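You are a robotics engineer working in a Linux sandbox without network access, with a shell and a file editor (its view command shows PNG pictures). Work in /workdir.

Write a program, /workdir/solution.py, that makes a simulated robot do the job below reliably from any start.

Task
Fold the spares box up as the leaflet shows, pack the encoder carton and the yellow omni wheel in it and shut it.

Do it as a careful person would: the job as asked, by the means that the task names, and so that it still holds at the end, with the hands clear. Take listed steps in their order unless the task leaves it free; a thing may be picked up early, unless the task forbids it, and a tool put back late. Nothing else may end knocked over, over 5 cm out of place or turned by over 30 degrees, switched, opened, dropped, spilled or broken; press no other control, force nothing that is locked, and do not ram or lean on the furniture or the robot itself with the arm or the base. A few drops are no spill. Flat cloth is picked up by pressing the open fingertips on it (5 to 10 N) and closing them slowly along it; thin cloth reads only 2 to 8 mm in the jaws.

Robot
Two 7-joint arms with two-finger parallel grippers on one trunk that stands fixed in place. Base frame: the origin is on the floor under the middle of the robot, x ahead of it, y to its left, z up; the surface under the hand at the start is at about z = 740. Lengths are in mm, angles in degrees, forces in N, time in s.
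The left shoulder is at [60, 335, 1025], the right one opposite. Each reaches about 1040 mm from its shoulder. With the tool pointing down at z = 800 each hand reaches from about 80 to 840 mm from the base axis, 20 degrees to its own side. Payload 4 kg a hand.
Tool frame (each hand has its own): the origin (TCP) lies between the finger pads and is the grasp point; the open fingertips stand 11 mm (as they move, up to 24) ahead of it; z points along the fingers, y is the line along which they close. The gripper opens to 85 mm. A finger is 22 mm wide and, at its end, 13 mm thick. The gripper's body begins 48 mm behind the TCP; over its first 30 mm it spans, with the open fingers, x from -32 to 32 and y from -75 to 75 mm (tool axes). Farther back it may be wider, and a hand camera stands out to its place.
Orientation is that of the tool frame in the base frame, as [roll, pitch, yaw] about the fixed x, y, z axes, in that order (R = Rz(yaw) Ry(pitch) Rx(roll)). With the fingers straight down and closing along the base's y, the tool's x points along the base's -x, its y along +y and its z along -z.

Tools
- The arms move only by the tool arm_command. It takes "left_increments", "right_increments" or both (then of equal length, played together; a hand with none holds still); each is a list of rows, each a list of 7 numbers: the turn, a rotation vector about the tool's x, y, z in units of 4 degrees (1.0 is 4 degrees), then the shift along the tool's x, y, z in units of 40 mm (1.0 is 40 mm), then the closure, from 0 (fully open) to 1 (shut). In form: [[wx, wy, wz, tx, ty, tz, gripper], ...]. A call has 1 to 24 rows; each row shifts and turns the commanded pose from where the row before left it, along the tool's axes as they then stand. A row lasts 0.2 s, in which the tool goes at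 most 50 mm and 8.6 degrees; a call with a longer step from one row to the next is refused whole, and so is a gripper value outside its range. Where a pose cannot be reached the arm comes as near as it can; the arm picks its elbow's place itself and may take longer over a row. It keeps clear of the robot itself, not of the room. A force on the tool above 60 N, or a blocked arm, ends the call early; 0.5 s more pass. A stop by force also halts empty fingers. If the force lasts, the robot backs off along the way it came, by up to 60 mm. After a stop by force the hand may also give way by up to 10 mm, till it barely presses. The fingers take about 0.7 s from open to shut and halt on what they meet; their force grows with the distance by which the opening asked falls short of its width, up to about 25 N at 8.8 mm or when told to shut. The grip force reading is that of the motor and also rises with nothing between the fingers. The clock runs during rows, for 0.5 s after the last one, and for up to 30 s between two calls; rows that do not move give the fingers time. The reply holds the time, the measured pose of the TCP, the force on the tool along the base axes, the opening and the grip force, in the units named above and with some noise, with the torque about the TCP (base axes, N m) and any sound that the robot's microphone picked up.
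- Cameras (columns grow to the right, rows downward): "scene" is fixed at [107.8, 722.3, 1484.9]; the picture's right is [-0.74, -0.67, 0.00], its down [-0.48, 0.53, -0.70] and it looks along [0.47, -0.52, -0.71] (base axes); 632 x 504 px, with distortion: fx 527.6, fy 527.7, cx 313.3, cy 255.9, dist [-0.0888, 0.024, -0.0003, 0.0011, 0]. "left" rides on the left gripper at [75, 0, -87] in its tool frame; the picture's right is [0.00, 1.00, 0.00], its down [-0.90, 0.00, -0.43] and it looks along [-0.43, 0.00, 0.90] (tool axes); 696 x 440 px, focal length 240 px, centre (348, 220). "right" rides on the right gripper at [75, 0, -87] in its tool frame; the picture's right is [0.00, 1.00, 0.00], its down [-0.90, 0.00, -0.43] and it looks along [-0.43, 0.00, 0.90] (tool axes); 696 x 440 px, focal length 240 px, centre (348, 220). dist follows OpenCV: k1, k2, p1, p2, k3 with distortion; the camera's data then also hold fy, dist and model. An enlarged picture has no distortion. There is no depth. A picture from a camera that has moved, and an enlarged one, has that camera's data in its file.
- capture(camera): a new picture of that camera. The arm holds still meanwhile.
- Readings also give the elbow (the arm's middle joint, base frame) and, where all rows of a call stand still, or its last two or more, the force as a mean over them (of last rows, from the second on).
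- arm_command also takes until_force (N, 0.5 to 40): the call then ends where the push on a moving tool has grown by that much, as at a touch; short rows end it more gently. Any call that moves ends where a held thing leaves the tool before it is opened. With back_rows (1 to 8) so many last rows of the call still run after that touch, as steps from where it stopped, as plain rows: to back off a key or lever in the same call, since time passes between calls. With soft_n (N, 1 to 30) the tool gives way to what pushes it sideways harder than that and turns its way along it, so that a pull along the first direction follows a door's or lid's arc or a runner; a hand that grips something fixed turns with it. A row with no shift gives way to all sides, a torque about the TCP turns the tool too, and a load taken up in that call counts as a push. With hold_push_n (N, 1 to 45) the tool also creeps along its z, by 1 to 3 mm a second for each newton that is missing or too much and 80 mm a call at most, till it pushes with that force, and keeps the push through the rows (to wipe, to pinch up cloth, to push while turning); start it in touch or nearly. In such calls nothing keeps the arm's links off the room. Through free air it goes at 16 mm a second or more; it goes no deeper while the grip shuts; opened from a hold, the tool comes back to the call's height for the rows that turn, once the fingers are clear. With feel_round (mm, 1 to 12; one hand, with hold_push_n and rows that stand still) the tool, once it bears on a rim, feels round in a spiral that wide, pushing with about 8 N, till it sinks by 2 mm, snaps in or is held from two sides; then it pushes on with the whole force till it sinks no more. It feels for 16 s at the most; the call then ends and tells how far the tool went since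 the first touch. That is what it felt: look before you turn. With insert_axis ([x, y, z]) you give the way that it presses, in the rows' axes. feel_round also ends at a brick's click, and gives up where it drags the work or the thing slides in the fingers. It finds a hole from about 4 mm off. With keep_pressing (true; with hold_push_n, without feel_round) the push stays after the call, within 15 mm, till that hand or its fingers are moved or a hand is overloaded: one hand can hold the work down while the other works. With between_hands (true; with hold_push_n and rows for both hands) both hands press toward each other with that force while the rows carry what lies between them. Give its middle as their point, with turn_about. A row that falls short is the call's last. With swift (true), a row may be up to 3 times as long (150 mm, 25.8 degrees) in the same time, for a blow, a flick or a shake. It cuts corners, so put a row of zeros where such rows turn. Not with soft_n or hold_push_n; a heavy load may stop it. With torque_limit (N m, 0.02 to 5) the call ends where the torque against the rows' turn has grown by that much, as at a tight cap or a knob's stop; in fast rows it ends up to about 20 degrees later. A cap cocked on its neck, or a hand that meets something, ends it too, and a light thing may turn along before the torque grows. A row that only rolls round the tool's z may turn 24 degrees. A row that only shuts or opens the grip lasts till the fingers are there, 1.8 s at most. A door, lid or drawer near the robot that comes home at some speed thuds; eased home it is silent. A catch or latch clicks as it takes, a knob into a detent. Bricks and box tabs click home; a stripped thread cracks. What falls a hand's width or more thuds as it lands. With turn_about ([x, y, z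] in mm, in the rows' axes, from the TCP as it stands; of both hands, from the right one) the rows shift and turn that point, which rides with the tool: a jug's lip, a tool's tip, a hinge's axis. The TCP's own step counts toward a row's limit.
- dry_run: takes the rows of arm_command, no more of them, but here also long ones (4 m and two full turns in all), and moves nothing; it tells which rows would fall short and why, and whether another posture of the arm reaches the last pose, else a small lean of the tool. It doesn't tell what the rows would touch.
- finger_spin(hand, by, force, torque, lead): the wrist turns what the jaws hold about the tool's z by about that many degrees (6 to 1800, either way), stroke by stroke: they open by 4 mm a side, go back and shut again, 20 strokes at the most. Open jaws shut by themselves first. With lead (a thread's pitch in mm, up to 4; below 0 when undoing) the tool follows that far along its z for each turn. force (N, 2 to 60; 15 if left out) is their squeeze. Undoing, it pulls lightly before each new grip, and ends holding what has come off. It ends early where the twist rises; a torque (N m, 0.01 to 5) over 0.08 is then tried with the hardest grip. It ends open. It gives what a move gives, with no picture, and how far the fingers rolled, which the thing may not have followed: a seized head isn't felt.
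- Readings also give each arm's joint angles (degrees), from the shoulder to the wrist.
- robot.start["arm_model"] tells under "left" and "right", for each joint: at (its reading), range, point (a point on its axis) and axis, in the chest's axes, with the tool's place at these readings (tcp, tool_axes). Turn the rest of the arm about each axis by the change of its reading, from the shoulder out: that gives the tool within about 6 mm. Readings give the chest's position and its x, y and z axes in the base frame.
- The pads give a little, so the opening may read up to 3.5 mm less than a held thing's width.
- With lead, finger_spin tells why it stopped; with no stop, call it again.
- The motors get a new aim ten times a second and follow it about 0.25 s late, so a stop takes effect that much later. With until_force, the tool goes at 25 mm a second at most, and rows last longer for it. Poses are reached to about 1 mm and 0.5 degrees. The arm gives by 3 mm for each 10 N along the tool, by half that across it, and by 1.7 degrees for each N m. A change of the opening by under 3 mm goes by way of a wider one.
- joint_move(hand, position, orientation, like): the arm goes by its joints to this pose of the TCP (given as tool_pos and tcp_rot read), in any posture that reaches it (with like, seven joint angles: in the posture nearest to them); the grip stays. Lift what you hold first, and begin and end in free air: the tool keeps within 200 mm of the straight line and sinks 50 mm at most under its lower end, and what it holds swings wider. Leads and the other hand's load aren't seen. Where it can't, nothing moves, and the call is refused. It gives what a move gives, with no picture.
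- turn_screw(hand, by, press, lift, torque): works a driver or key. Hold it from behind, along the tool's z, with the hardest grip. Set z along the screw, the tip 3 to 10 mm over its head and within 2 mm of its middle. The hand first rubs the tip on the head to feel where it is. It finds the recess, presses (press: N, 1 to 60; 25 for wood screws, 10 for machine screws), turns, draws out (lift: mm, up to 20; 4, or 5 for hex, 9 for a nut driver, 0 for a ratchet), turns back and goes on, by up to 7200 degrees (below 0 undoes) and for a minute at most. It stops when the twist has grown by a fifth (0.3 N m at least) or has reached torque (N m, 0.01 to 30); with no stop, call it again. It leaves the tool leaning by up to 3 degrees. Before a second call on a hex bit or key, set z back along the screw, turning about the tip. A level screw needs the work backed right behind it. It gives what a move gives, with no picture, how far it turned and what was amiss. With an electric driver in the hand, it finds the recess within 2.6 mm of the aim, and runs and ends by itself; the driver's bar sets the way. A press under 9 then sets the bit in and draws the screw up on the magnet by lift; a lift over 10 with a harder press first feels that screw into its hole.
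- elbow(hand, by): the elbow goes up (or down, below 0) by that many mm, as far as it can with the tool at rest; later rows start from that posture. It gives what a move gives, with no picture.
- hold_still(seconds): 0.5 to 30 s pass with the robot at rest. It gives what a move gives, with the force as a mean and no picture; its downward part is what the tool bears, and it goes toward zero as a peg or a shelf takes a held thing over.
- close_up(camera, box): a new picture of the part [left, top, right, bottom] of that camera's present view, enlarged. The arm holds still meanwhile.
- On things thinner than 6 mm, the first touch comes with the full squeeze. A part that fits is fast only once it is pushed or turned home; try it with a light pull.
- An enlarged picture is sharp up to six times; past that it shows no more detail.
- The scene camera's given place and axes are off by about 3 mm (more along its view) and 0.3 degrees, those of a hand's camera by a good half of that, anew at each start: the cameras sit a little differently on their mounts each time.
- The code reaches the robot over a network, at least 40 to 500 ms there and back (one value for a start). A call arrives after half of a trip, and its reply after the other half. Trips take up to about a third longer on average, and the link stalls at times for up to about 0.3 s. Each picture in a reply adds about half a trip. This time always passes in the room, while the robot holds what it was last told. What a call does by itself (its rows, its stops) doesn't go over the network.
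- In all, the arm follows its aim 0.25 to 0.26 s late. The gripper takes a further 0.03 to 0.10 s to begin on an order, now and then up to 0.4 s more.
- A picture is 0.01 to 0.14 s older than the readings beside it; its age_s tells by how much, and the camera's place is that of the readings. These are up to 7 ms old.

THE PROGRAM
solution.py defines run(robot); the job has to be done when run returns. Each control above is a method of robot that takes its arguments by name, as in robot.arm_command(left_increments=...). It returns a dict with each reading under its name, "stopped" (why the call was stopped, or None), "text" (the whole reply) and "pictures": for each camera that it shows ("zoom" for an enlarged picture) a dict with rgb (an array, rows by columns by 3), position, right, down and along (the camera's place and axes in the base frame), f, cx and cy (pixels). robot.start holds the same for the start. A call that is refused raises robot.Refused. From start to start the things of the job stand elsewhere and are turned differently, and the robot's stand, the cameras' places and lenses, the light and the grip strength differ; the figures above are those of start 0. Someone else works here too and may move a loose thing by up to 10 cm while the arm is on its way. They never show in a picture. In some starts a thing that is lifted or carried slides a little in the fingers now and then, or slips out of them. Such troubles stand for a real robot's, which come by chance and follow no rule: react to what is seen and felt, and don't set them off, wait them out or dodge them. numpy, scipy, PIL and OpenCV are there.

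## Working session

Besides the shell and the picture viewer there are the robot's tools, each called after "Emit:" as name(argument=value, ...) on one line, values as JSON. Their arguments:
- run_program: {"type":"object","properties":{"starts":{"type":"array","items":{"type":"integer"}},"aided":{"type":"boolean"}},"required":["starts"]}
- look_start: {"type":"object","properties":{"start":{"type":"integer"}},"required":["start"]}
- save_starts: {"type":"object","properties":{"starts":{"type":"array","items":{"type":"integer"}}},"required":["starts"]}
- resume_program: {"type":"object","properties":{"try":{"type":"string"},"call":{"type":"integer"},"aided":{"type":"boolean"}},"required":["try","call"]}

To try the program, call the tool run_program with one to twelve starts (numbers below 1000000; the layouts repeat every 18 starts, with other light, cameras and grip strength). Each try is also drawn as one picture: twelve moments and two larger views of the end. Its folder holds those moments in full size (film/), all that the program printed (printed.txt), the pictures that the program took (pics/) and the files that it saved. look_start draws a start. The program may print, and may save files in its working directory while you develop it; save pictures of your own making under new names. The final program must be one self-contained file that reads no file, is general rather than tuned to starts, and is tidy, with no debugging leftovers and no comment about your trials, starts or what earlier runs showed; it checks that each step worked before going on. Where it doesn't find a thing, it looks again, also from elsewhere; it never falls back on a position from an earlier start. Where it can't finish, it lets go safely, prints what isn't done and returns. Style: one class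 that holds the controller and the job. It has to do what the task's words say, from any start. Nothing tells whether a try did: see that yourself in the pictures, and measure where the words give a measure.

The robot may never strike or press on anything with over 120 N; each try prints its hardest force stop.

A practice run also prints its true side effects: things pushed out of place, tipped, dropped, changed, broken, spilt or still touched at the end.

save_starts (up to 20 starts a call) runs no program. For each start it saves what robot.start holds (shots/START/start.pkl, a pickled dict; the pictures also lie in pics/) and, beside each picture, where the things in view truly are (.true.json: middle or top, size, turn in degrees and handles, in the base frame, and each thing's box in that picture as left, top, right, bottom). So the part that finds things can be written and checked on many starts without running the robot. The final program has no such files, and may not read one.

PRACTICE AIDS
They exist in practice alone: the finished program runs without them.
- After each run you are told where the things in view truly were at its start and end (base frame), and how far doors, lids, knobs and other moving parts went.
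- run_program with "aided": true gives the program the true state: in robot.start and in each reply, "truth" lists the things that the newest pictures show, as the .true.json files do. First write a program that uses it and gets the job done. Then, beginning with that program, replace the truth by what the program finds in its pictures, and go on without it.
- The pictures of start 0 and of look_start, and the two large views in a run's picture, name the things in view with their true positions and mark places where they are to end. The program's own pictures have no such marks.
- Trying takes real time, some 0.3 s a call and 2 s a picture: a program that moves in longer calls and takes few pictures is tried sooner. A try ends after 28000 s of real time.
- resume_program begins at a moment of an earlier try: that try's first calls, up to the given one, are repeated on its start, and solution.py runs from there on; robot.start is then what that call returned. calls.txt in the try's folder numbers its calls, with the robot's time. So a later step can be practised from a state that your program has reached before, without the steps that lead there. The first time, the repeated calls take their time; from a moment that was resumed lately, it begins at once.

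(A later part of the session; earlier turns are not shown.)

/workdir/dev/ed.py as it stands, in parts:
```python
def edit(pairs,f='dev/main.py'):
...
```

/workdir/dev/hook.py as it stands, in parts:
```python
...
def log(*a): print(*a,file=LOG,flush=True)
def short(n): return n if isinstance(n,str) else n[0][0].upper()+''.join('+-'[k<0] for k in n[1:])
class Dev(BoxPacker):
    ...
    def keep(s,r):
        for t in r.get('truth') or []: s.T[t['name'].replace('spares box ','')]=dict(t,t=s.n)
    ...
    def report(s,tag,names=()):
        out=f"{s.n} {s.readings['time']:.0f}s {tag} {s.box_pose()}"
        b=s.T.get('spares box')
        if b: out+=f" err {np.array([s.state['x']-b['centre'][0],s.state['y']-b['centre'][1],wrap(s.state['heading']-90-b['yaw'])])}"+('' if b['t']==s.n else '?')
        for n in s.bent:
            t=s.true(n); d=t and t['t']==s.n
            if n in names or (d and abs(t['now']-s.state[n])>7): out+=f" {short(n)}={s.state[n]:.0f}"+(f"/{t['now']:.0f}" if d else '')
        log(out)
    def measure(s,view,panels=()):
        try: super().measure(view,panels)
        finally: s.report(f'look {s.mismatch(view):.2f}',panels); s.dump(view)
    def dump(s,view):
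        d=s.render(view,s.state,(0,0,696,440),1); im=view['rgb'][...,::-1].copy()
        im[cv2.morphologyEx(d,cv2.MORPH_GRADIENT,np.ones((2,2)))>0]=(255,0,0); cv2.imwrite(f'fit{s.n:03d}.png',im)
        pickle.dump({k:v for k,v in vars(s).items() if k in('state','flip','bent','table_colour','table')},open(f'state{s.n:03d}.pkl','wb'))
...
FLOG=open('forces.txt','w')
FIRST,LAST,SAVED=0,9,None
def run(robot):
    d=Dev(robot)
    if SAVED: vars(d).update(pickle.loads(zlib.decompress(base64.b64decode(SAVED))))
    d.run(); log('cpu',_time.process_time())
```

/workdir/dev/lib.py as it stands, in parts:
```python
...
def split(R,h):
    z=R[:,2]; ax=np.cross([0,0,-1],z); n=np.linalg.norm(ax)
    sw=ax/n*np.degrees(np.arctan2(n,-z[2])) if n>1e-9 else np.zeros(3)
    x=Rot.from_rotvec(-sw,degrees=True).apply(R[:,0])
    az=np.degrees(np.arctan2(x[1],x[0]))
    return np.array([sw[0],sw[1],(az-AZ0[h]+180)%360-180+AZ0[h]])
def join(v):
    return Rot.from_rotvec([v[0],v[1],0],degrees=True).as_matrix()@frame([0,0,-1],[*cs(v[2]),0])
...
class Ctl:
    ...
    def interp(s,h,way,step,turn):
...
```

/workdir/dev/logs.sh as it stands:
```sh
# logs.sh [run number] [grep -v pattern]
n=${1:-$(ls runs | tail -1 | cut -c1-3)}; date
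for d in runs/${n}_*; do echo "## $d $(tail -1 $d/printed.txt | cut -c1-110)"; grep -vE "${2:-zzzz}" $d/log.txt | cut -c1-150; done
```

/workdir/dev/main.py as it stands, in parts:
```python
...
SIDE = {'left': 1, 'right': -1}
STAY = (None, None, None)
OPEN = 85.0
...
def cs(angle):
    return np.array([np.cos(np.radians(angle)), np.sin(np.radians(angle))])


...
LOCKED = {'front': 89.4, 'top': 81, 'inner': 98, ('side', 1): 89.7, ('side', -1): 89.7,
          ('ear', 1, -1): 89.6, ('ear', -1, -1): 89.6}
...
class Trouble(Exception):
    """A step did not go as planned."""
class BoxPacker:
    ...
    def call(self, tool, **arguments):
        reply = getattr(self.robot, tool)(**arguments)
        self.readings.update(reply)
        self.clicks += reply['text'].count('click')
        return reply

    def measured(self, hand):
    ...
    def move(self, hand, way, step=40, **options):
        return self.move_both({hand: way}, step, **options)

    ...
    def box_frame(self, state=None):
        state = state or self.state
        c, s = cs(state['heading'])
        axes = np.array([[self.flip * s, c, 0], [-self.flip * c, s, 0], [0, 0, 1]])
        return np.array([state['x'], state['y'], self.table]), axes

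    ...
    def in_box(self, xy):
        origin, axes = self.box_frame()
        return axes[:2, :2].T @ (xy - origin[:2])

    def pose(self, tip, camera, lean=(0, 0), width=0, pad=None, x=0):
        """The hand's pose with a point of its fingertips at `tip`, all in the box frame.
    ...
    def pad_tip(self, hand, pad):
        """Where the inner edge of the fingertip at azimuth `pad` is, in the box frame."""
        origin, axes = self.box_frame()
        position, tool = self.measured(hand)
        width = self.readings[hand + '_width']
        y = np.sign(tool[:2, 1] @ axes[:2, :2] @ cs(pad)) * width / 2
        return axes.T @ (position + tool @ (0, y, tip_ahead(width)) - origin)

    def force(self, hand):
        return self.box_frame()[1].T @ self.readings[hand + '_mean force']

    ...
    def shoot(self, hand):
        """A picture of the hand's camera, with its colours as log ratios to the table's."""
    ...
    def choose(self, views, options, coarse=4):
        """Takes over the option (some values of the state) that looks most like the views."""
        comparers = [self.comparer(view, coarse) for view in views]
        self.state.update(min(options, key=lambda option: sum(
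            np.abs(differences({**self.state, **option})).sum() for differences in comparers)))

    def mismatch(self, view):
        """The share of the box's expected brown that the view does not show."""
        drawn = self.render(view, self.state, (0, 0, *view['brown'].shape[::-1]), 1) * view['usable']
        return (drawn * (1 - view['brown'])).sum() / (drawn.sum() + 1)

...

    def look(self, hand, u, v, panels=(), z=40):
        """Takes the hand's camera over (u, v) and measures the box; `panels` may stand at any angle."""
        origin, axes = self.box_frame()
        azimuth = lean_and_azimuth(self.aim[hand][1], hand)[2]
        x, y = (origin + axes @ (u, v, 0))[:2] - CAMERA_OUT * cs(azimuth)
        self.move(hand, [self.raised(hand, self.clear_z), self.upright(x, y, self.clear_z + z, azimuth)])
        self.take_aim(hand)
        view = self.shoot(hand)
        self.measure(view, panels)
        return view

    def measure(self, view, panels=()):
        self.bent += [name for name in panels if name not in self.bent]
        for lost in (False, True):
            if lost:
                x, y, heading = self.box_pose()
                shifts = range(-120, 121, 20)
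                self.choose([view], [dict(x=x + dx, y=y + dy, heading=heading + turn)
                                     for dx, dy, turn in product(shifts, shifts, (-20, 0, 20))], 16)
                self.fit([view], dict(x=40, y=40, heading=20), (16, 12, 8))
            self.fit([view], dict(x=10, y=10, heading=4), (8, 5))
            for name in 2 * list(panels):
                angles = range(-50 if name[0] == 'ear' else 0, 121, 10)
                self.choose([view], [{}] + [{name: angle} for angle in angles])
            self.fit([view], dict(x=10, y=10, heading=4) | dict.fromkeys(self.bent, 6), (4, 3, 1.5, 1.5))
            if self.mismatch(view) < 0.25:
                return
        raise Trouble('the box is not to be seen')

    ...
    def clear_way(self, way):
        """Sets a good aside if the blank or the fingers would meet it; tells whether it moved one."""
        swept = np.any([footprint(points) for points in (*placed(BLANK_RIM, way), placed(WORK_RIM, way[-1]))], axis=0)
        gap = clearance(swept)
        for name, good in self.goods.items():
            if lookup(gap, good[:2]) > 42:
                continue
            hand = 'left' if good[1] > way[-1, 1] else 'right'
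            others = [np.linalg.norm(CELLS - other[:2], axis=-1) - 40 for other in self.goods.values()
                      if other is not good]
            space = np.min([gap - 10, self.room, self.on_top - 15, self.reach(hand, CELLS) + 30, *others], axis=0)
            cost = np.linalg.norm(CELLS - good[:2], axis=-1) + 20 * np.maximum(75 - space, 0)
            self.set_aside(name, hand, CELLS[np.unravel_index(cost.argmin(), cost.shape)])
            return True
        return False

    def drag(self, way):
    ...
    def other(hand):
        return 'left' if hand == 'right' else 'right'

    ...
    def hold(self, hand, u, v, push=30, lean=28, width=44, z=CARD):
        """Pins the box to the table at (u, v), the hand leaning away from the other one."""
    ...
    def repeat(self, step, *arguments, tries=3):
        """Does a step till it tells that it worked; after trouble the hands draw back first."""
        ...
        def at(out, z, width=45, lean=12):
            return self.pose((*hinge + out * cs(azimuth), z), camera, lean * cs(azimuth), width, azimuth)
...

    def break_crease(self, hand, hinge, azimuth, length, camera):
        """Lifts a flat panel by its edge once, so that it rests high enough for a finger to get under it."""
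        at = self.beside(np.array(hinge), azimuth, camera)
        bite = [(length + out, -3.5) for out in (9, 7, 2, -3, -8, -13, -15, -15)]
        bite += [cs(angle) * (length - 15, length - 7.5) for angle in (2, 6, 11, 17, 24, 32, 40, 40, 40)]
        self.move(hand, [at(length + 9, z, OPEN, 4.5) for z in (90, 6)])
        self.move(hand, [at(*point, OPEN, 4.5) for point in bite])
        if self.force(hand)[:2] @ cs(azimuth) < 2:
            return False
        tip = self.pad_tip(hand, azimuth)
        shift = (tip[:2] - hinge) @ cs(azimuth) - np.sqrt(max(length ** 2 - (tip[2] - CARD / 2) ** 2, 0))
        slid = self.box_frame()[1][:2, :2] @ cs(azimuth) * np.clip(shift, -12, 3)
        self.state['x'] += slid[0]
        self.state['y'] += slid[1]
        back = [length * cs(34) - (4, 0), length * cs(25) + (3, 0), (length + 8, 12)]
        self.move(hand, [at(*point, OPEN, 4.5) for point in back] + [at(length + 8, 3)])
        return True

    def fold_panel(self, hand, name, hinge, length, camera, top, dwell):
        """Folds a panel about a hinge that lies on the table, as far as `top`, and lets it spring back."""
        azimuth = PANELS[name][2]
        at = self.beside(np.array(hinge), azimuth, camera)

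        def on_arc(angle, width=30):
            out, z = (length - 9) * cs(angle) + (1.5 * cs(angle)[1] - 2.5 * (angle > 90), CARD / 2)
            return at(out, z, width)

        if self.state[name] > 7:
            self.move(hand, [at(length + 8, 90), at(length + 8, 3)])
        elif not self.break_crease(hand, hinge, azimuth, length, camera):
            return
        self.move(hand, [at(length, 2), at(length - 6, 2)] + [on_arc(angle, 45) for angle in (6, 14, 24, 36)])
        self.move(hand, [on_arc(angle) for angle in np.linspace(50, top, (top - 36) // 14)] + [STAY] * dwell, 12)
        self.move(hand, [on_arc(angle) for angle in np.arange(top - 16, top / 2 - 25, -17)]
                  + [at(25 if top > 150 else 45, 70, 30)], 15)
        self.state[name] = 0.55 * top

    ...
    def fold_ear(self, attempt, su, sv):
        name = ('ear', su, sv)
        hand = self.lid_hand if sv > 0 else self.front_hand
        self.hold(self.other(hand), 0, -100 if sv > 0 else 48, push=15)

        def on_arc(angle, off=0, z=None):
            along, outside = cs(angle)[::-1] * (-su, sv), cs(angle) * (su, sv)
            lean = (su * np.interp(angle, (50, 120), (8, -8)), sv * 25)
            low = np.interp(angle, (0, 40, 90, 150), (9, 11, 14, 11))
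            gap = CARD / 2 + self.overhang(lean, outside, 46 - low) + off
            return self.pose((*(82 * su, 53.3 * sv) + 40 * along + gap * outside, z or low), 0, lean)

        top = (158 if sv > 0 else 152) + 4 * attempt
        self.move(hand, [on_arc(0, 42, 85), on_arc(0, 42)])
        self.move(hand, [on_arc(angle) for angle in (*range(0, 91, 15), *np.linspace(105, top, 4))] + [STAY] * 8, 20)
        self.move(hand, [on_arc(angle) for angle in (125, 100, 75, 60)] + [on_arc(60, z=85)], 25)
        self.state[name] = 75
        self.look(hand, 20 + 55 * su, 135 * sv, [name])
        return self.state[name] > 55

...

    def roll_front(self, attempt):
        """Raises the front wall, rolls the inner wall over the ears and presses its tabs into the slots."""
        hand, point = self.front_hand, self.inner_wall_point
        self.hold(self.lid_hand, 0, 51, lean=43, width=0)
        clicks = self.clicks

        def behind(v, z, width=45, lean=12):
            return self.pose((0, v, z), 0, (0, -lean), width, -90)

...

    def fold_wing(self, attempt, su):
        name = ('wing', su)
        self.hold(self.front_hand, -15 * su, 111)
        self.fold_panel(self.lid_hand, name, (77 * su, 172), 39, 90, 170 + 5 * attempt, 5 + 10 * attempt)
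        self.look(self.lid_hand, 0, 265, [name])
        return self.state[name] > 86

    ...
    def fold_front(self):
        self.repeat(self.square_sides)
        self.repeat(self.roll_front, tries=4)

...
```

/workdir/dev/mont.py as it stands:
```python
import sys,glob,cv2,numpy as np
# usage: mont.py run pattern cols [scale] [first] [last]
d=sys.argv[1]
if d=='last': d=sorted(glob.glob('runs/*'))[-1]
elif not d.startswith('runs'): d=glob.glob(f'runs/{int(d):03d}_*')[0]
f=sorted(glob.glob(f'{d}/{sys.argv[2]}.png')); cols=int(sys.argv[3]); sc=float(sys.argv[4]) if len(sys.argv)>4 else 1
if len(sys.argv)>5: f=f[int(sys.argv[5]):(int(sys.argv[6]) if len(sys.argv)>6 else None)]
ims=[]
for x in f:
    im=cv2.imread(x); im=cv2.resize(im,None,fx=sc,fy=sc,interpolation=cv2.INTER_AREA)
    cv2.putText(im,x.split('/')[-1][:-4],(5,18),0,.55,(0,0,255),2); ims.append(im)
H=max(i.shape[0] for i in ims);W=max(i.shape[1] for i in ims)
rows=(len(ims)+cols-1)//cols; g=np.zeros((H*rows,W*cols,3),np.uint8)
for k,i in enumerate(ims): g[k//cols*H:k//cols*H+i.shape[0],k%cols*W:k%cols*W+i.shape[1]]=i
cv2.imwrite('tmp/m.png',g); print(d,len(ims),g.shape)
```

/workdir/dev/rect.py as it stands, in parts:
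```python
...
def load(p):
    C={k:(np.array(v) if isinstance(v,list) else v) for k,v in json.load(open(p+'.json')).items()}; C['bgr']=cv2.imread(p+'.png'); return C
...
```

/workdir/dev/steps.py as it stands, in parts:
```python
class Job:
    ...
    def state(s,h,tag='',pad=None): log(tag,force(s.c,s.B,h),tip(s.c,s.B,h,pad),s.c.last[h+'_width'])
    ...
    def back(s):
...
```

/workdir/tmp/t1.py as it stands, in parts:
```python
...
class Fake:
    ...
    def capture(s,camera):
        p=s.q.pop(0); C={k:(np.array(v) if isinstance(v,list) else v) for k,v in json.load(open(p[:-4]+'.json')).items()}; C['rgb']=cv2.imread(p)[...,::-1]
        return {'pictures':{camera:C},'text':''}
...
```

```bash
cd /workdir && python3 -c "
from PIL import Image
fs=['runs/042_start0/fit156.png','runs/042_start0/fit175.png','runs/042_start7/fit127.png','runs/042_start7/fit135.png']
im=Image.new('RGB',(1392,880))
for i,f in enumerate(fs): im.paste(Image.open(f),((i%2)*696,(i//2)*440))
im.save('tmp/m.png')"; grep -n "def front" -A45 dev/steps.py | cut -c1-230 | head -70; cat runs/042_start7/calls.txt | sed -n 113,135p | cut -c1-200
```

```text
86:    def front(s):
87-        h=s.F
88-        s.catch(h,(0,-106),-90,50.5,0)
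89-        def P(y,z,w=45,lean=12): return s.B.hand((0,y,z),0,(0,-lean),w,-90)
90-        def A(a,bc,w=45,r=33):
91-            if a+bc<78: return P(*(s.chain(a,bc,46)+9*cs(78)*[1,-1]+[1.5,0]),w)
92-            return P(*s.chain(a,bc,r),w)
93-        def C(a,bc,lean,r=33,push=0):
94-            n=cs(a+bc-90)*[-1,1]; pts=np.array([(0,0),(-6.5,0),(6.5,0),(-13,7),(13,7)])@np.array([cs(lean),cs(lean+90)])
95-            return P(*(s.chain(a,bc,r)-n*((pts@n).min()+push)),0,lean)
96-        def stop(tag,way,**k): s.go(h,way+[STAY]*2,step=10); s.state(h,tag,-90); s.look((0,-60,35),70,upd=False)
97-        s.look((0,-90,40))
98-        stop('A95',[P(-158,2),P(-151,2),A(0,16),A(1,25),A(2,35),A(3,48),A(3,60),A(4,72),A(5,82,r=36),A(6,92,30,35)])
99-        stop('B160',[A(a,96,22,32) for a in (16,28,40,52,64,75,82)])
100-        stop('T185',[C(84,100,6)])
101-        def Q(y,z,w,lean): return s.B.hand((0,y,z),0,(0,lean),w,90)
102-        stop('open',[Q(-20,51,w,l) for w,l in ((8,0),(16,4),(24,8),(32,10),(40,10),(48,10))])
103-        stop('T210',[Q(-21,44,48,8),Q(-22,36,48,6)])
104-        if abs(force(s.c,s.B,h)[2])>15: return
105-        stop('T235',[Q(-23,28,46,3),Q(-25,20,44,0)])
106-        stop('T250',[Q(-28,12,38,0),Q(-30,5,34,0)])
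107-        stop('sq',[Q(-36,4,27,0),Q(-41,4,20,0),Q(-45,5,14,0),Q(-49,5,7,0),Q(-52,5,0,0)])
108-        s.go(h,[s.B.hand((0,-53,6),0,(0,0),30)]*3+[s.B.hand((0,-53,70),0,(0,0),30)],step=30); s.look((0,-50,30))
109-    def home(s):
110-        h=s.F; P=lambda z:s.B.hand((0,-51,z),0,(0,0),0)
111-        s.go(h,[P(70)]*3+[P(56)])
112-        for z in (50,47,44,41,38):
113-            r=s.go(h,[P(z),STAY,STAY]); s.state(h,f'home{z}'); s.look((0,-50,40),60,upd=False)
114-            if 'click' in r['text']: break
115-        s.go(h,[P(80)]); s.look((0,-50,40),60)
116-    def panel(s,h,H,az,length,cam,top,wait):
117-        P=s.catch(h,H,az,length,cam); r=length-9
118-        def A(a,w=45):
119-            return P(1.5*cs(a)[1]-2.5*(a>90)+r*cs(a)[0],1.5+r*cs(a)[1],w,12)
120-        s.go(h,[P(length,2,45,12),P(length-6,2,45,12)]+[A(a) for a in (6,14,24,36)])
121-        s.go(h,[A(a,30) for a in np.linspace(50,top,int((top-50)/14)+1)]+[STAY]*wait,step=12); s.state(h,'top',az)
122-        s.look((*H,20),upd=False)
123-        s.go(h,[A(a,30) for a in np.arange(top-16,top*.5-25,-17)]+[P(25 if top>150 else 45,70,30,12)],step=15)
124-        s.look((*H,20))
125-    @staticmethod
126-    def lidpt(b,l,r,f=None):
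127-        q=np.array([56.5,1.5])+47*cs(b); t=b+l
128-        if f is not None: q=q+103*cs(t); t+=f
129-        return q+r*cs(t)+1.5*cs(t-90)
130-    def back(s):
131-        h=s.L
113 283.9 s capture
114 289.7 s arm_command
115 294.0 s arm_command
116 296.2 s arm_command
117 300.8 s arm_command
118 304.4 s arm_command
119 305.8 s arm_command
120 308.3 s arm_command
121 310.0 s arm_command
122 312.6 s arm_command
123 313.7 s arm_command
124 316.4 s arm_command
125 318.6 s arm_command
126 320.7 s arm_command
127 321.0 s capture
128 323.9 s arm_command
129 325.4 s arm_command
130 326.9 s arm_command
131 328.3 s arm_command
132 329.8 s arm_command
133 331.3 s arm_command
134 333.1 s arm_command
135 333.4 s capture
```

View /workdir/tmp/m.png

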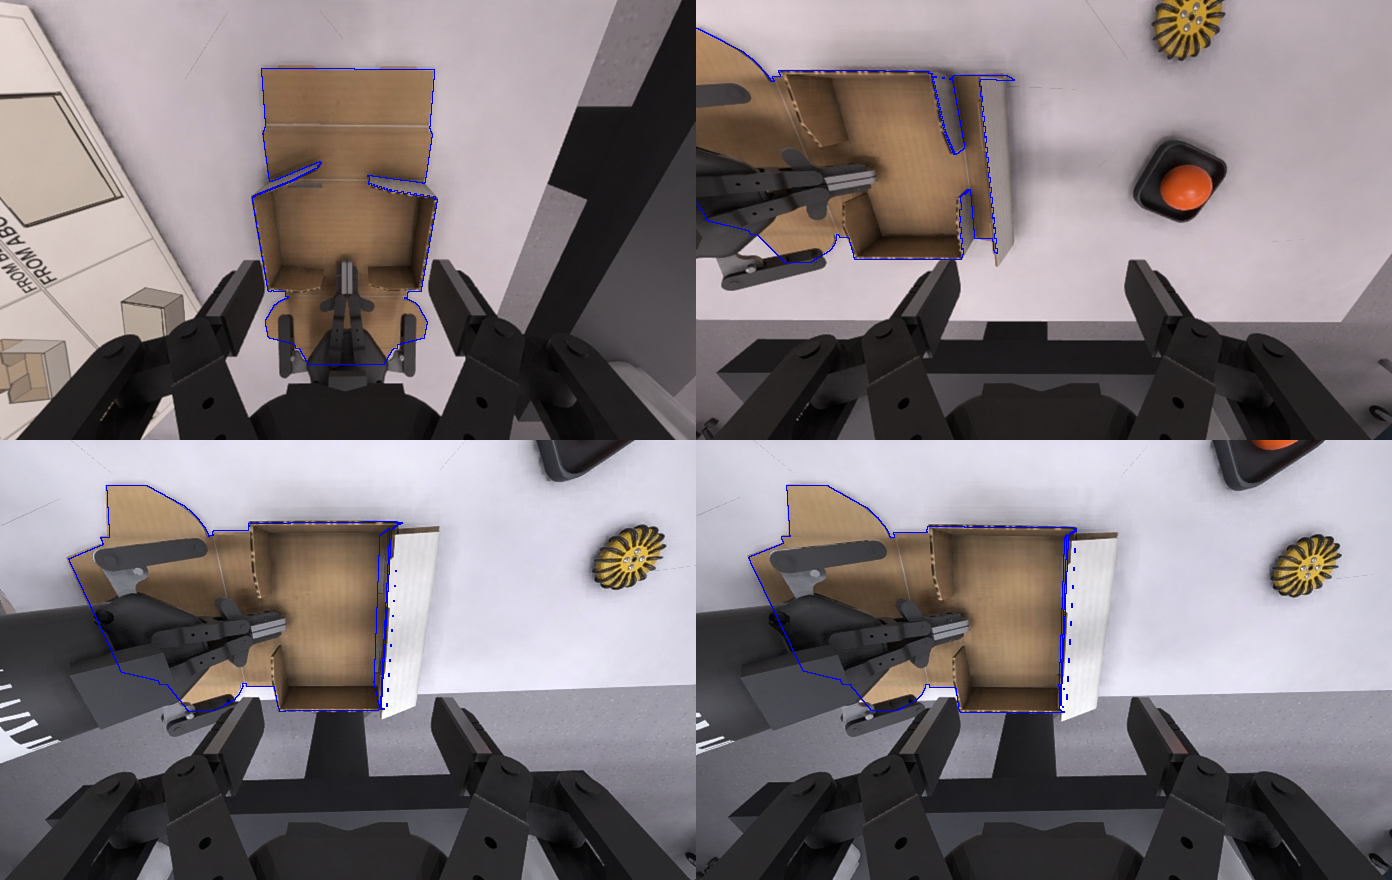

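```bash
cd /workdir && cat dev/build.py; ls shots | head -30; python3 -c "
import pickle,glob,numpy as np
s=pickle.load(open(sorted(glob.glob('shots/*/start.pkl'))[0],'rb'))
m=s['arm_model']['right']
print(m if not isinstance(m,dict) else {k:v for k,v in m.items() if k!='joints'})
for j in (m['joints'] if 'joints' in m else []): print(j)
"; grep -n "!!" runs/042_start15/log.txt | head -3; sed -n 76,77p runs/042_start15/calls.txt
```

```text
import sys,glob,base64,zlib,pickle
# build.py [last step]  |  build.py last run_start first   (resume)
a=sys.argv[1:]; s=open('dev/main.py').read()+open('dev/hook.py').read()
if a: s+=f'LAST={a[0]}\n'
if len(a)>1:
    b=open(f'runs/{a[1]}/step{a[2]}.pkl','rb').read(); s+=f'FIRST={a[2]}\nSAVED={base64.b64encode(zlib.compress(b))!r}\n'; print('resume',a[1],'call',pickle.loads(b)['n'])
open('solution.py','w').write(s)
0
1
10
11
12
13
14
15
16
17
2
3
4
5
6
7
8
9
{'at': [46.59, 22.71, -0.5, 83.5, 0.2, 73.77, 132.91], 'range': [[-175.0, 175.0], [-126.0, 126.0], [-175.0, 175.0], [2.0, 145.0], [-175.0, 175.0], [-117.0, 117.0], [-175.0, 175.0]], 'point': [[60.0, -330.0, -128.4], [63.9, -333.7, 0.0], [124.4, -279.1, 194.1], [175.5, -215.7, 388.2], [307.1, -64.8, 330.0], [376.2, 9.9, 300.4], [376.1, 10.0, 133.0]], 'axis': [[0.0, 0.0, 1.0], [-0.7264, 0.6873, 0.0], [-0.2653, -0.2804, -0.9225], [-0.7319, 0.6814, 0.0034], [-0.6536, -0.7035, 0.2792], [-0.7326, 0.6807, 0.0001], [-0.0002, -0.0003, 1.0]], 'slides': [False, False, False, False, False, False, False], 'tcp': [376.1, 10.1, -9.1], 'tool_axes': [[-1.0, -0.0003, -0.0002], [-0.0003, 1.0, 0.0003], [0.0002, 0.0003, -1.0]]}
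15:   !! 76 191.2 ['right hand out of reach, approached as far as the arm can: row 6 (row 6: joint 4 at its end (1 is at the shoulder); short by 29.0 mm and 0.0 degrees)']
18:   !! 84 201.7 ['right hand out of reach, approached as far as the arm can: row 3 (row 3: joint 4 at its end (1 is at the shoulder); short by 19.0 mm and 0.0 degrees)']
21:   !! 93 213.4 ['right hand out of reach, approached as far as the arm can: row 3 (row 3: joint 4 at its end (1 is at the shoulder); short by 30.0 mm and 0.0 degrees)']
76 191.2 s arm_command
77 192.6 s arm_command
```

```bash
cd /workdir && cat dev/ed.py && python3 - <<'E'
import sys; sys.path.insert(0,'dev')
from ed import edit
edit([("""        return r
    def true(""","""            fn=_tb.extract_stack()[-4].name
            if fn in TRACE:
                h=[h for h in SIDE if h+'_increments' in k][0]
                for c in TRACE_CAMS:
                    c={'own':h,'other':s.other(h)}.get(c,c)
                    if c=='zoom':
                        p=s.scene_px(s.box_frame()[0]+(0,0,30)); q=s.robot.close_up(camera='scene',box=[int(x) for x in (*(p-(70,55)),*(p+(70,55)))])
                    else: q=s.robot.capture(camera=c)
                    s.n+=1; s.keep(q)
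                b=s.T['spares box']; e=s.in_box(np.array(b['centre'][:2],float))
                log('  ',s.n,fn,'F',np.round(s.box_frame()[1].T@f[h[0]],0),'w',r[h+'_width'],'tip',s.pad_tip(h,90),'box',e,' '.join(f"{short(n)}={s.true(n)['now']:.0f}" for n in TRACE[fn] if s.true(n) and s.true(n)['t']>s.n-len(TRACE_CAMS)))
        return r
    def scene_px(s,p):
        q=np.array([[-0.74,-0.67,0],[-0.48,0.53,-0.70],[0.47,-0.52,-0.71]])@(p-[107.8,722.3,1484.9]); return q[:2]/q[2]*527+(313,256)
    def true("""),
("FIRST,LAST,SAVED=0,9,None","FIRST,LAST,SAVED=0,9,None\nTRACE={}; TRACE_CAMS=['own']"),
("    if SAVED: vars(d).update(pickle.loads(zlib.decompress(base64.b64decode(SAVED))))",
"""    if SAVED and robot.start['time']>0:
        c=[pickle.loads(zlib.decompress(base64.b64decode(x))) for x in SAVED]
        vars(d).update(min(c,key=lambda v:sum(np.linalg.norm(v['aim'][h][0]-robot.start[h+'_tool_pos']) for h in SIDE)))
    elif SAVED: globals()['FIRST']=0""")],'dev/hook.py')
open('dev/build.py','w').write('''import sys,glob,base64,zlib,pickle,os
# build.py [last step]  |  build.py last 'run glob' first   (resume);  dev/extra.py is appended if env X is set
a=sys.argv[1:]; s=open('dev/main.py').read()+open('dev/hook.py').read()
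if a: s+=f'LAST={a[0]}\\n'
if len(a)>1:
    saved=[]
    for g in a[1].split(','):
      for f in sorted(glob.glob(f'runs/{g}/step{a[2]}.pkl')):
        b=open(f,'rb').read(); saved.append(base64.b64encode(zlib.compress(b))); print(f.split('/')[1],pickle.loads(b)['n'],end='; ')
    s+=f'FIRST={a[2]}\\nSAVED={saved!r}\\n'
if os.environ.get('X'): s+=os.environ['X']+'\\n'
open('solution.py','w').write(s); compile(s,'s','exec')
''')
edit([("lean = (su * np.interp(angle, (50, 120), (8, -8)), sv * 25)","lean = (su * np.interp(angle, (0, 50, 120), (4, 8, -8)), sv * np.interp(angle, (0, 60), (12, 25)))")],'dev/main.py')
E
X="TRACE={n:['front','top','inner',('ear',1,-1),('ear',-1,-1)] for n in ('roll_front','break_crease')}; TRACE_CAMS=['other','zoom']; _r=BoxPacker.repeat; BoxPacker.repeat=lambda s,f,*a,tries=1:_r(s,f,*a,tries=1)" python3 dev/build.py 4 '042_start0,042_start7' 3
```

```text
def edit(pairs,f='dev/main.py'):
    s=open(f).read()
    for a,b in pairs:
        if isinstance(a,tuple):
            i=s.index(a[0]); j=s.index(a[1],i); s=s[:i]+b+s[j:]
        else:
            assert s.count(a)==1,(s.count(a),a); s=s.replace(a,b)
    open(f,'w').write(s)
042_start0 149; 042_start7 104; 
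```

Emit:
resume_program(try="042_start0", call=149, aided=true)

```text
start 0: the program ran to its end; ended at 391 s after 45 calls; force stops 1, the hardest at 63 N; side effects: none; picture: runs/043_start0/film.png
truly, at the start (base frame, mm): spares box middle [445.0, 248.0, 741.0], turned -153.0 degrees; encoder carton middle [499.0, 479.0, 749.0], turned -24.0 degrees; spares box inside top [446.0, 246.0, 743.0], turned -153.0 degrees; yellow omni wheel middle [499.0, -100.0, 748.0], turned -42.0 degrees; spares box right lid wing middle [434.0, 64.0, 741.0], turned to 0.0 degrees (shut 90.0, open 0.0); spares box right back ear middle [388.0, 129.0, 741.0], turned to 0.0 degrees (shut 90.0, open 0.0); spares box left front ear middle [501.0, 369.0, 741.0], turned to -0.0 degrees (shut 90.0, open 0.0); spares box lid middle [516.0, 110.0, 741.0], turned to -0.0 degrees (shut 90.0, open 0.0); spares box lid flap middle [549.0, 47.0, 741.0], turned to 0.0 degrees (shut 90.0, open 0.0); spares box right side middle [352.0, 200.0, 741.0], turned to -0.0 degrees (shut 90.0, open 0.0); spares box back wall middle [482.0, 176.0, 741.0], turned to -0.0 degrees (shut 90.0, open 0.0); spares box inner wall middle [384.0, 367.0, 741.0], turned to 0.0 degrees (shut 90.0, open 0.0); spares box wall top middle [396.0, 343.0, 741.0], turned to -0.0 degrees (shut 90.0, open 0.0); spares box left side middle [539.0, 296.0, 741.0], turned to -0.0 degrees (shut 90.0, open 0.0); orange ball middle [488.0, -210.0, 765.0], turned 71.0 degrees; spares box front wall middle [408.0, 319.0, 741.0], turned to -0.0 degrees (shut 90.0, open 0.0)
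truly, at the end (base frame, mm): spares box middle [498.0, 59.0, 741.0], turned 0.0 degrees; encoder carton middle [499.0, 479.0, 749.0], turned -24.0 degrees; spares box inside top [498.0, 60.0, 743.0], turned 0.0 degrees; yellow omni wheel middle [620.0, -187.0, 748.0], turned -42.0 degrees; spares box lid flap middle [498.0, 284.0, 742.0], turned to 0.0 degrees (shut 90.0, open 0.0); orange ball middle [488.0, -210.0, 765.0], turned 71.0 degrees; spares box left lid wing middle [404.0, 217.0, 742.0], turned to 0.0 degrees (shut 90.0, open 0.0); ball dish middle [488.0, -210.0, 749.0], turned -112.0 degrees; spares box lid middle [498.0, 214.0, 742.0], turned to 0.0 degrees (shut 90.0, open 0.0); spares box right lid wing middle [592.0, 216.0, 742.0], turned to 0.2 degrees (shut 90.0, open 0.0); spares box back wall middle [498.0, 139.0, 741.0], turned to -0.0 degrees (shut 90.0, open 0.0); spares box left back ear middle [443.0, 112.0, 765.0], turned to 89.0 degrees (shut 90.0, open 0.0); spares box right back ear middle [555.0, 115.0, 767.0], turned to 82.6 degrees (shut 90.0, open 0.0)
truly, parts that move: spares box right lid wing turns from 90 (shut) to 0 (open) degrees: 0 at the start, 0 to 0.2 on the way, 0.2 at the end; spares box right back ear turns from 90 (shut) to 0 (open) degrees: 0 at the start, -32.7 to 151.3 on the way, 82.6 at the end; spares box left front ear turns from 90 (shut) to 0 (open) degrees: -0 at the start, -68.5 to 152.4 on the way, 87.2 at the end; spares box lid turns from 90 (shut) to 0 (open) degrees: -0 at the start, -0.2 to -0 on the way, 0 at the end; spares box lid flap turns from 90 (shut) to 0 (open) degrees: 0 at the start, 0 to 0 on the way, 0 at the end; spares box right side turns from 90 (shut) to 0 (open) degrees: -0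 at the start, -0.1 to 147.9 on the way, 85.8 at the end; spares box back wall turns from 90 (shut) to 0 (open) degrees: -0 at the start, -0.1 to 0.3 on the way, -0 at the end; spares box inner wall turns from 90 (shut) to 0 (open) degrees: 0 at the start, 0 to 25.6 on the way, 11.3 at the end
Stopped: stopped in row 6 (right hand): the force on the tool passed its limit at 63 N (the readings are from after the stop); the commanded pose is now the measured one. Not done: locking the front wall.
```

Emit:
resume_program(try="042_start7", call=104, aided=true)

```text
start 7: the program ran to its end; ended at 284 s after 16 calls; force stops 0; side effects: none; picture: runs/044_start7/film.png
truly, at the start (base frame, mm): spares box middle [655.0, 59.0, 741.0], turned 56.0 degrees; encoder carton middle [481.0, 332.0, 749.0], turned -78.0 degrees; spares box inside top [654.0, 60.0, 743.0], turned 56.0 degrees; yellow omni wheel middle [442.0, -59.0, 748.0], turned -113.0 degrees; spares box right lid wing middle [577.0, 225.0, 741.0], turned to 0.0 degrees (shut 90.0, open 0.0); spares box right back ear middle [648.0, 190.0, 741.0], turned to 0.0 degrees (shut 90.0, open 0.0); spares box lid flap middle [468.0, 185.0, 741.0], turned to 0.0 degrees (shut 90.0, open 0.0); spares box lid middle [527.0, 145.0, 741.0], turned to -0.0 degrees (shut 90.0, open 0.0); spares box back wall middle [589.0, 104.0, 741.0], turned to -0.0 degrees (shut 90.0, open 0.0); spares box right side middle [714.0, 146.0, 741.0], turned to -0.0 degrees (shut 90.0, open 0.0); spares box left lid wing middle [472.0, 69.0, 741.0], turned to 0.0 degrees (shut 90.0, open 0.0); spares box left back ear middle [531.0, 16.0, 741.0], turned to 0.0 degrees (shut 90.0, open 0.0); spares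 box left side middle [597.0, -28.0, 741.0], turned to -0.0 degrees (shut 90.0, open 0.0); orange ball middle [631.0, -234.0, 765.0], turned 126.0 degrees; spares box right front ear middle [782.0, 100.0, 741.0], turned to -0.0 degrees (shut 90.0, open 0.0); spares box left front ear middle [665.0, -74.0, 741.0], turned to -0.0 degrees (shut 90.0, open 0.0)
truly, at the end (base frame, mm): spares box middle [475.0, -26.0, 742.0], turned -3.0 degrees; encoder carton middle [481.0, 332.0, 749.0], turned -78.0 degrees; spares box inside top [476.0, -24.0, 743.0], turned -3.0 degrees; yellow omni wheel middle [526.0, -307.0, 748.0], turned -113.0 degrees; spares box lid flap middle [488.0, 200.0, 742.0], turned to 0.0 degrees (shut 90.0, open 0.0); ball dish middle [631.0, -234.0, 749.0], turned -57.0 degrees; spares box inner wall middle [468.0, -159.0, 742.0], turned to 0.0 degrees (shut 90.0, open 0.0); spares box left lid wing middle [390.0, 137.0, 742.0], turned to 0.1 degrees (shut 90.0, open 0.0); spares box wall top middle [470.0, -133.0, 742.0], turned to 0.5 degrees (shut 90.0, open 0.0); spares box lid middle [484.0, 129.0, 742.0], turned to -0.1 degrees (shut 90.0, open 0.0); spares box front wall middle [471.0, -106.0, 742.0], turned to -0.0 degrees (shut 90.0, open 0.0); spares box left front ear middle [418.0, -80.0, 767.0], turned to 81.3 degrees (shut 90.0, open 0.0); spares box right front ear middle [535.0, -93.0, 772.0], turned to 68.2 degrees (shut 90.0, open 0.0); spares box right lid wing middle [578.0, 127.0, 742.0], turned to 0.0 degrees (shut 90.0, open 0.0)
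truly, parts that move: spares box right lid wing turns from 90 (shut) to 0 (open) degrees: 0 at the start, 0 to 0 on the way, 0 at the end; spares box right back ear turns from 90 (shut) to 0 (open) degrees: 0 at the start, -27.9 to 0.2 on the way, -12.1 at the end; spares box lid flap turns from 90 (shut) to 0 (open) degrees: 0 at the start, 0 to 0 on the way, 0 at the end; spares box lid turns from 90 (shut) to 0 (open) degrees: -0 at the start, -0.2 to -0 on the way, -0.1 at the end; spares box back wall turns from 90 (shut) to 0 (open) degrees: -0 at the start, -0.1 to 0.2 on the way, 0.1 at the end; spares box right side turns from 90 (shut) to 0 (open) degrees: -0 at the start, -0 to 146.7 on the way, 71.4 at the end; spares box left lid wing turns from 90 (shut) to 0 (open) degrees: 0 at the start, 0 to 0.1 on the way, 0.1 at the end; spares box left back ear turns from 90 (shut) to 0 (open) degrees: 0 at the start, -65 to 0.1 on the way, -34.1 at the end
Stopped: the fingers found nothing to press on. Not done: locking the front wall.
```

```bash
cd /workdir && sh dev/logs.sh 043; sh dev/logs.sh 044
```

```text
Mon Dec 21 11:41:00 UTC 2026
## runs/043_start0 Stopped: stopped in row 6 (right hand): the force on the tool passed its limit at 63 N (the readings are from 
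== step 3 fold_front from call 149
157 340s look 0.03 [496.4  50.3 449.3] err [-0.6  0.3  0.3] E++=91/84
   160 break_crease F [-1. -0. -0.] w 85.1 tip [  2.4 -80.2  11. ] box [ 0.6 -0.3] front=-0 top=0 inner=0 E+-=67 E--=83
   163 break_crease F [ -0. -13.   6.] w 85.7 tip [  3.2 -57.4  34.3] box [0.6 1.7] front=-0 top=16 inner=22 E+-=67 E--=83
   166 break_crease F [-1. -0. -0.] w 44.9 tip [   1.8 -120.2   12.3] box [ 0.6 -3.5] front=0 top=3 inner=7 E+-=67 E--=83
   169 roll_front F [-0. -4.  1.] w 30.9 tip [  2.3 -75.3  53.1] box [ 1.6 -3.5] front=11 top=60 inner=26 E+-=67 E--=83
   172 roll_front F [ 1. -0.  4.] w 22.1 tip [ 1.9 -2.4 60.9] box [ 1.6 -3.5] front=87 top=66 inner=21 E+-=114 E--=89
   175 roll_front F [0. 0. 4.] w 0.0 tip [  1.9 -20.6  53.9] box [ 1.6 -3.5] front=90 top=67 inner=20 E+-=113 E--=91
   178 roll_front F [-0. -0.  3.] w 48.3 tip [  1.7 -19.4  51. ] box [ 1.6 -3.5] front=45 top=76 inner=20 E+-=82 E--=84
   181 roll_front F [-1. -1. 10.] w 49.1 tip [  1.8 -20.7  41.4] box [ 1.6 -3.5] front=34 top=96 inner=21 E+-=81 E--=83
   !! 182 373.7 ['stopped in row 6 (right hand): the force on the tool passed its limit at 63 N (the readings are from after the stop); the commanded 
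   184 roll_front F [-13. -16.  58.] w 41.3 tip [  2.7 -28.6  39.9] box [ 1.6 -2.5] front=29 top=108 inner=16 E+-=87 E--=87
TROUBLE 184 roll_front stopped in row 6 (right hand): the force on the tool passed its limit at 63 N (the readings are from after the stop); the comma
cpu 2.963693801
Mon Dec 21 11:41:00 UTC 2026
## runs/044_start7 Stopped: the fingers found nothing to press on. Not done: locking the front wall.
== step 3 fold_front from call 104
TROUBLE 111 square_sides the fingers found nothing to press on
cpu 1.034916774
```

```bash
cd /workdir && python3 - <<'E'
import sys; sys.path.insert(0,'dev')
from ed import edit
edit([(("    def roll_front(","    def fold_wing("),'''    def look_at_front(self):
        view = self.look(self.front_hand, 70, -30, poses=[dict(front=front, top=0.6 * roll, inner=0.4 * roll)
                                                          for front in range(0, 91, 15) for roll in range(0, 181, 30)])
        return view

    def crease_front(self, attempt):
        """Curls the inner wall up and raises the front wall by it once; both spring half way back."""
        hand, point = self.front_hand, self.inner_wall_point
        self.hold(self.lid_hand, 0, 51, lean=43, width=0)

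        def behind(v, z, width=45):
            return self.pose((0, v, z), 0, (0, -12), width, -90)

        if self.state['top'] + self.state['inner'] > 7:
            self.move(hand, [behind(-166, 120), behind(-166, 3)])
        elif not self.break_crease(hand, (0, -106), -90, 50.5, 0, ['top', 'inner']):
            self.look_at_front()
            return False
        lifted = [behind(*point(front, roll, 46) + (3.4, -8.8)) for front, roll in
                  ((0, 16), (1, 25), (2, 35), (3, 48), (3, 60), (4, 72))]
        self.move(hand, [behind(-158, 2), behind(-151, 2), *lifted, behind(*point(5, 82, 36)),
                         behind(*point(6, 92, 35), 30), STAY, STAY], 10)
        self.move(hand, [behind(*point(front, 96, 32), 22) for front in (16, 28, 40, 52, 64, 75, 82)]
                  + [behind(*point(82, 96, 32), 0), STAY, STAY], 10)
        self.move(hand, [behind(*point(front, roll, 32), 0) for front, roll in ((75, 80), (60, 60), (40, 45), (20, 45))], 20)
        self.look_at_front()
        return self.state['front'] > 25

    def lock_front(self, attempt):
        """One finger backs the front wall while the other rolls the inner wall down into its slots."""
        hand = self.front_hand
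        self.hold(self.lid_hand, 0, 51, lean=43, width=0)
        clicks = self.clicks

        def fork(v, z, width=44, lean=0):
            return self.pose((0, v, z), 0, (0, -lean), width, -90)

        self.move(hand, [fork(-150, 110, lean=30), fork(-150, 39, lean=45), fork(-115, 39, lean=45)])
        self.move(hand, [fork(-58.5, 39, lean=45), STAY, STAY], 10)
        self.move(hand, [fork(-58.5, 39, lean=lean) for lean in range(40, 19, -5)] + [STAY] * 2)
        self.move(hand, [fork(-58.5, 39, lean=lean) for lean in range(15, -1, -5)] + [STAY] * 2)
        for stretch in (((34, 44), (30, 40), (21, 36)), ((13, 32), (6, 29))):
            if self.force(hand)[2] > 15:
                raise Trouble('the inner wall meets something')
            self.move(hand, [fork(-58.5, z, width) for z, width in stretch] + [STAY] * 2, 5)
        self.move(hand, [fork(-58.5, 4.5, width) for width in (24, 19, 15, 11)] + [fork(-53, 5, 0)] + [STAY] * 3)
        self.move(hand, [self.pose((0, -53, z), 0, width=30) for z in (6, 6, 6, 70)], 30)
        self.look_at_front()
        if self.state['front'] < 80:
            return False
        self.move(hand, [self.pose((0, -51, z), 0) for z in (70, 70, 56)])
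        for z in range(50, 37, -3):
            if self.clicks >= clicks + 2:
                break
            self.move(hand, [self.pose((0, -51, z), 0), STAY, STAY])
        if self.clicks < clicks + 2:
            self.look_at_front()
            return False
        self.state.update(LOCKED)
        self.bent = [name for name in self.bent if name not in LOCKED]
        self.look(hand, 70, -30)
        return True

'''),
("        self.repeat(self.roll_front, tries=4)","        self.repeat(self.crease_front)\n        self.repeat(self.lock_front, tries=4)"),
("def look(self, hand, u, v, panels=(), z=40):","def look(self, hand, u, v, panels=(), z=40, poses=()):"),
("        self.measure(view, panels)\n        return view\n\n    def measure(self, view, panels=()):\n        self.bent += [name for name in panels if name not in self.bent]",
 "        self.measure(view, panels, poses)\n        return view\n\n    def measure(self, view, panels=(), poses=()):\n        self.bent += [name for name in (*panels, *(poses[0] if poses else ())) if name not in self.bent]"),
("            for name in 2 * list(panels):","            self.choose([view], [{}, *poses])\n            for name in 2 * list(panels):"),
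("def break_crease(self, hand, hinge, azimuth, length, camera):","def break_crease(self, hand, hinge, azimuth, length, camera, names):"),
(("        tip = self.pad_tip(hand, azimuth)\n        shift","        return True\n\n    def fold_panel"),
'''        back = [length * cs(34) - (10, 0), length * cs(25) - (2, 0), (length + 3, 15), (length + 10, 12)]
        self.move(hand, [at(*point, OPEN, 4.5) for point in back] + [STAY])
        self.state.update(dict.fromkeys(names, 14 / len(names)))
        self.measure(self.shoot(hand))
        self.move(hand, [at(length + 8, 3)])
'''),
("self.break_crease(hand, hinge, azimuth, length, camera):","self.break_crease(hand, hinge, azimuth, length, camera, [name]):"),
("top = (158 if sv > 0 else 152) + 4 * attempt","top = 158 + 3 * attempt"),
],'dev/main.py')
edit([("""    def measure(s,view,panels=()):
        try: super().measure(view,panels)
        finally: s.report(f'look {s.mismatch(view):.2f}',panels); s.dump(view)""","""    def measure(s,view,panels=(),poses=()):
        try: super().measure(view,panels,poses)
        finally: s.report(f'look {s.mismatch(view):.2f}',[*panels,*(poses[0] if poses else ())]); s.dump(view)""")],'dev/hook.py')
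E
X="TRACE={n:['front','top','inner',('ear',1,-1),('ear',-1,-1),('side',1),('side',-1)] for n in ('lock_front',)}; TRACE_CAMS=['zoom']" python3 dev/build.py 9; python3 dev/mont.py 043 'pics/*' 4 0.5 4 16
```

```text
runs/043_start0 12 (756, 1392, 3)
```

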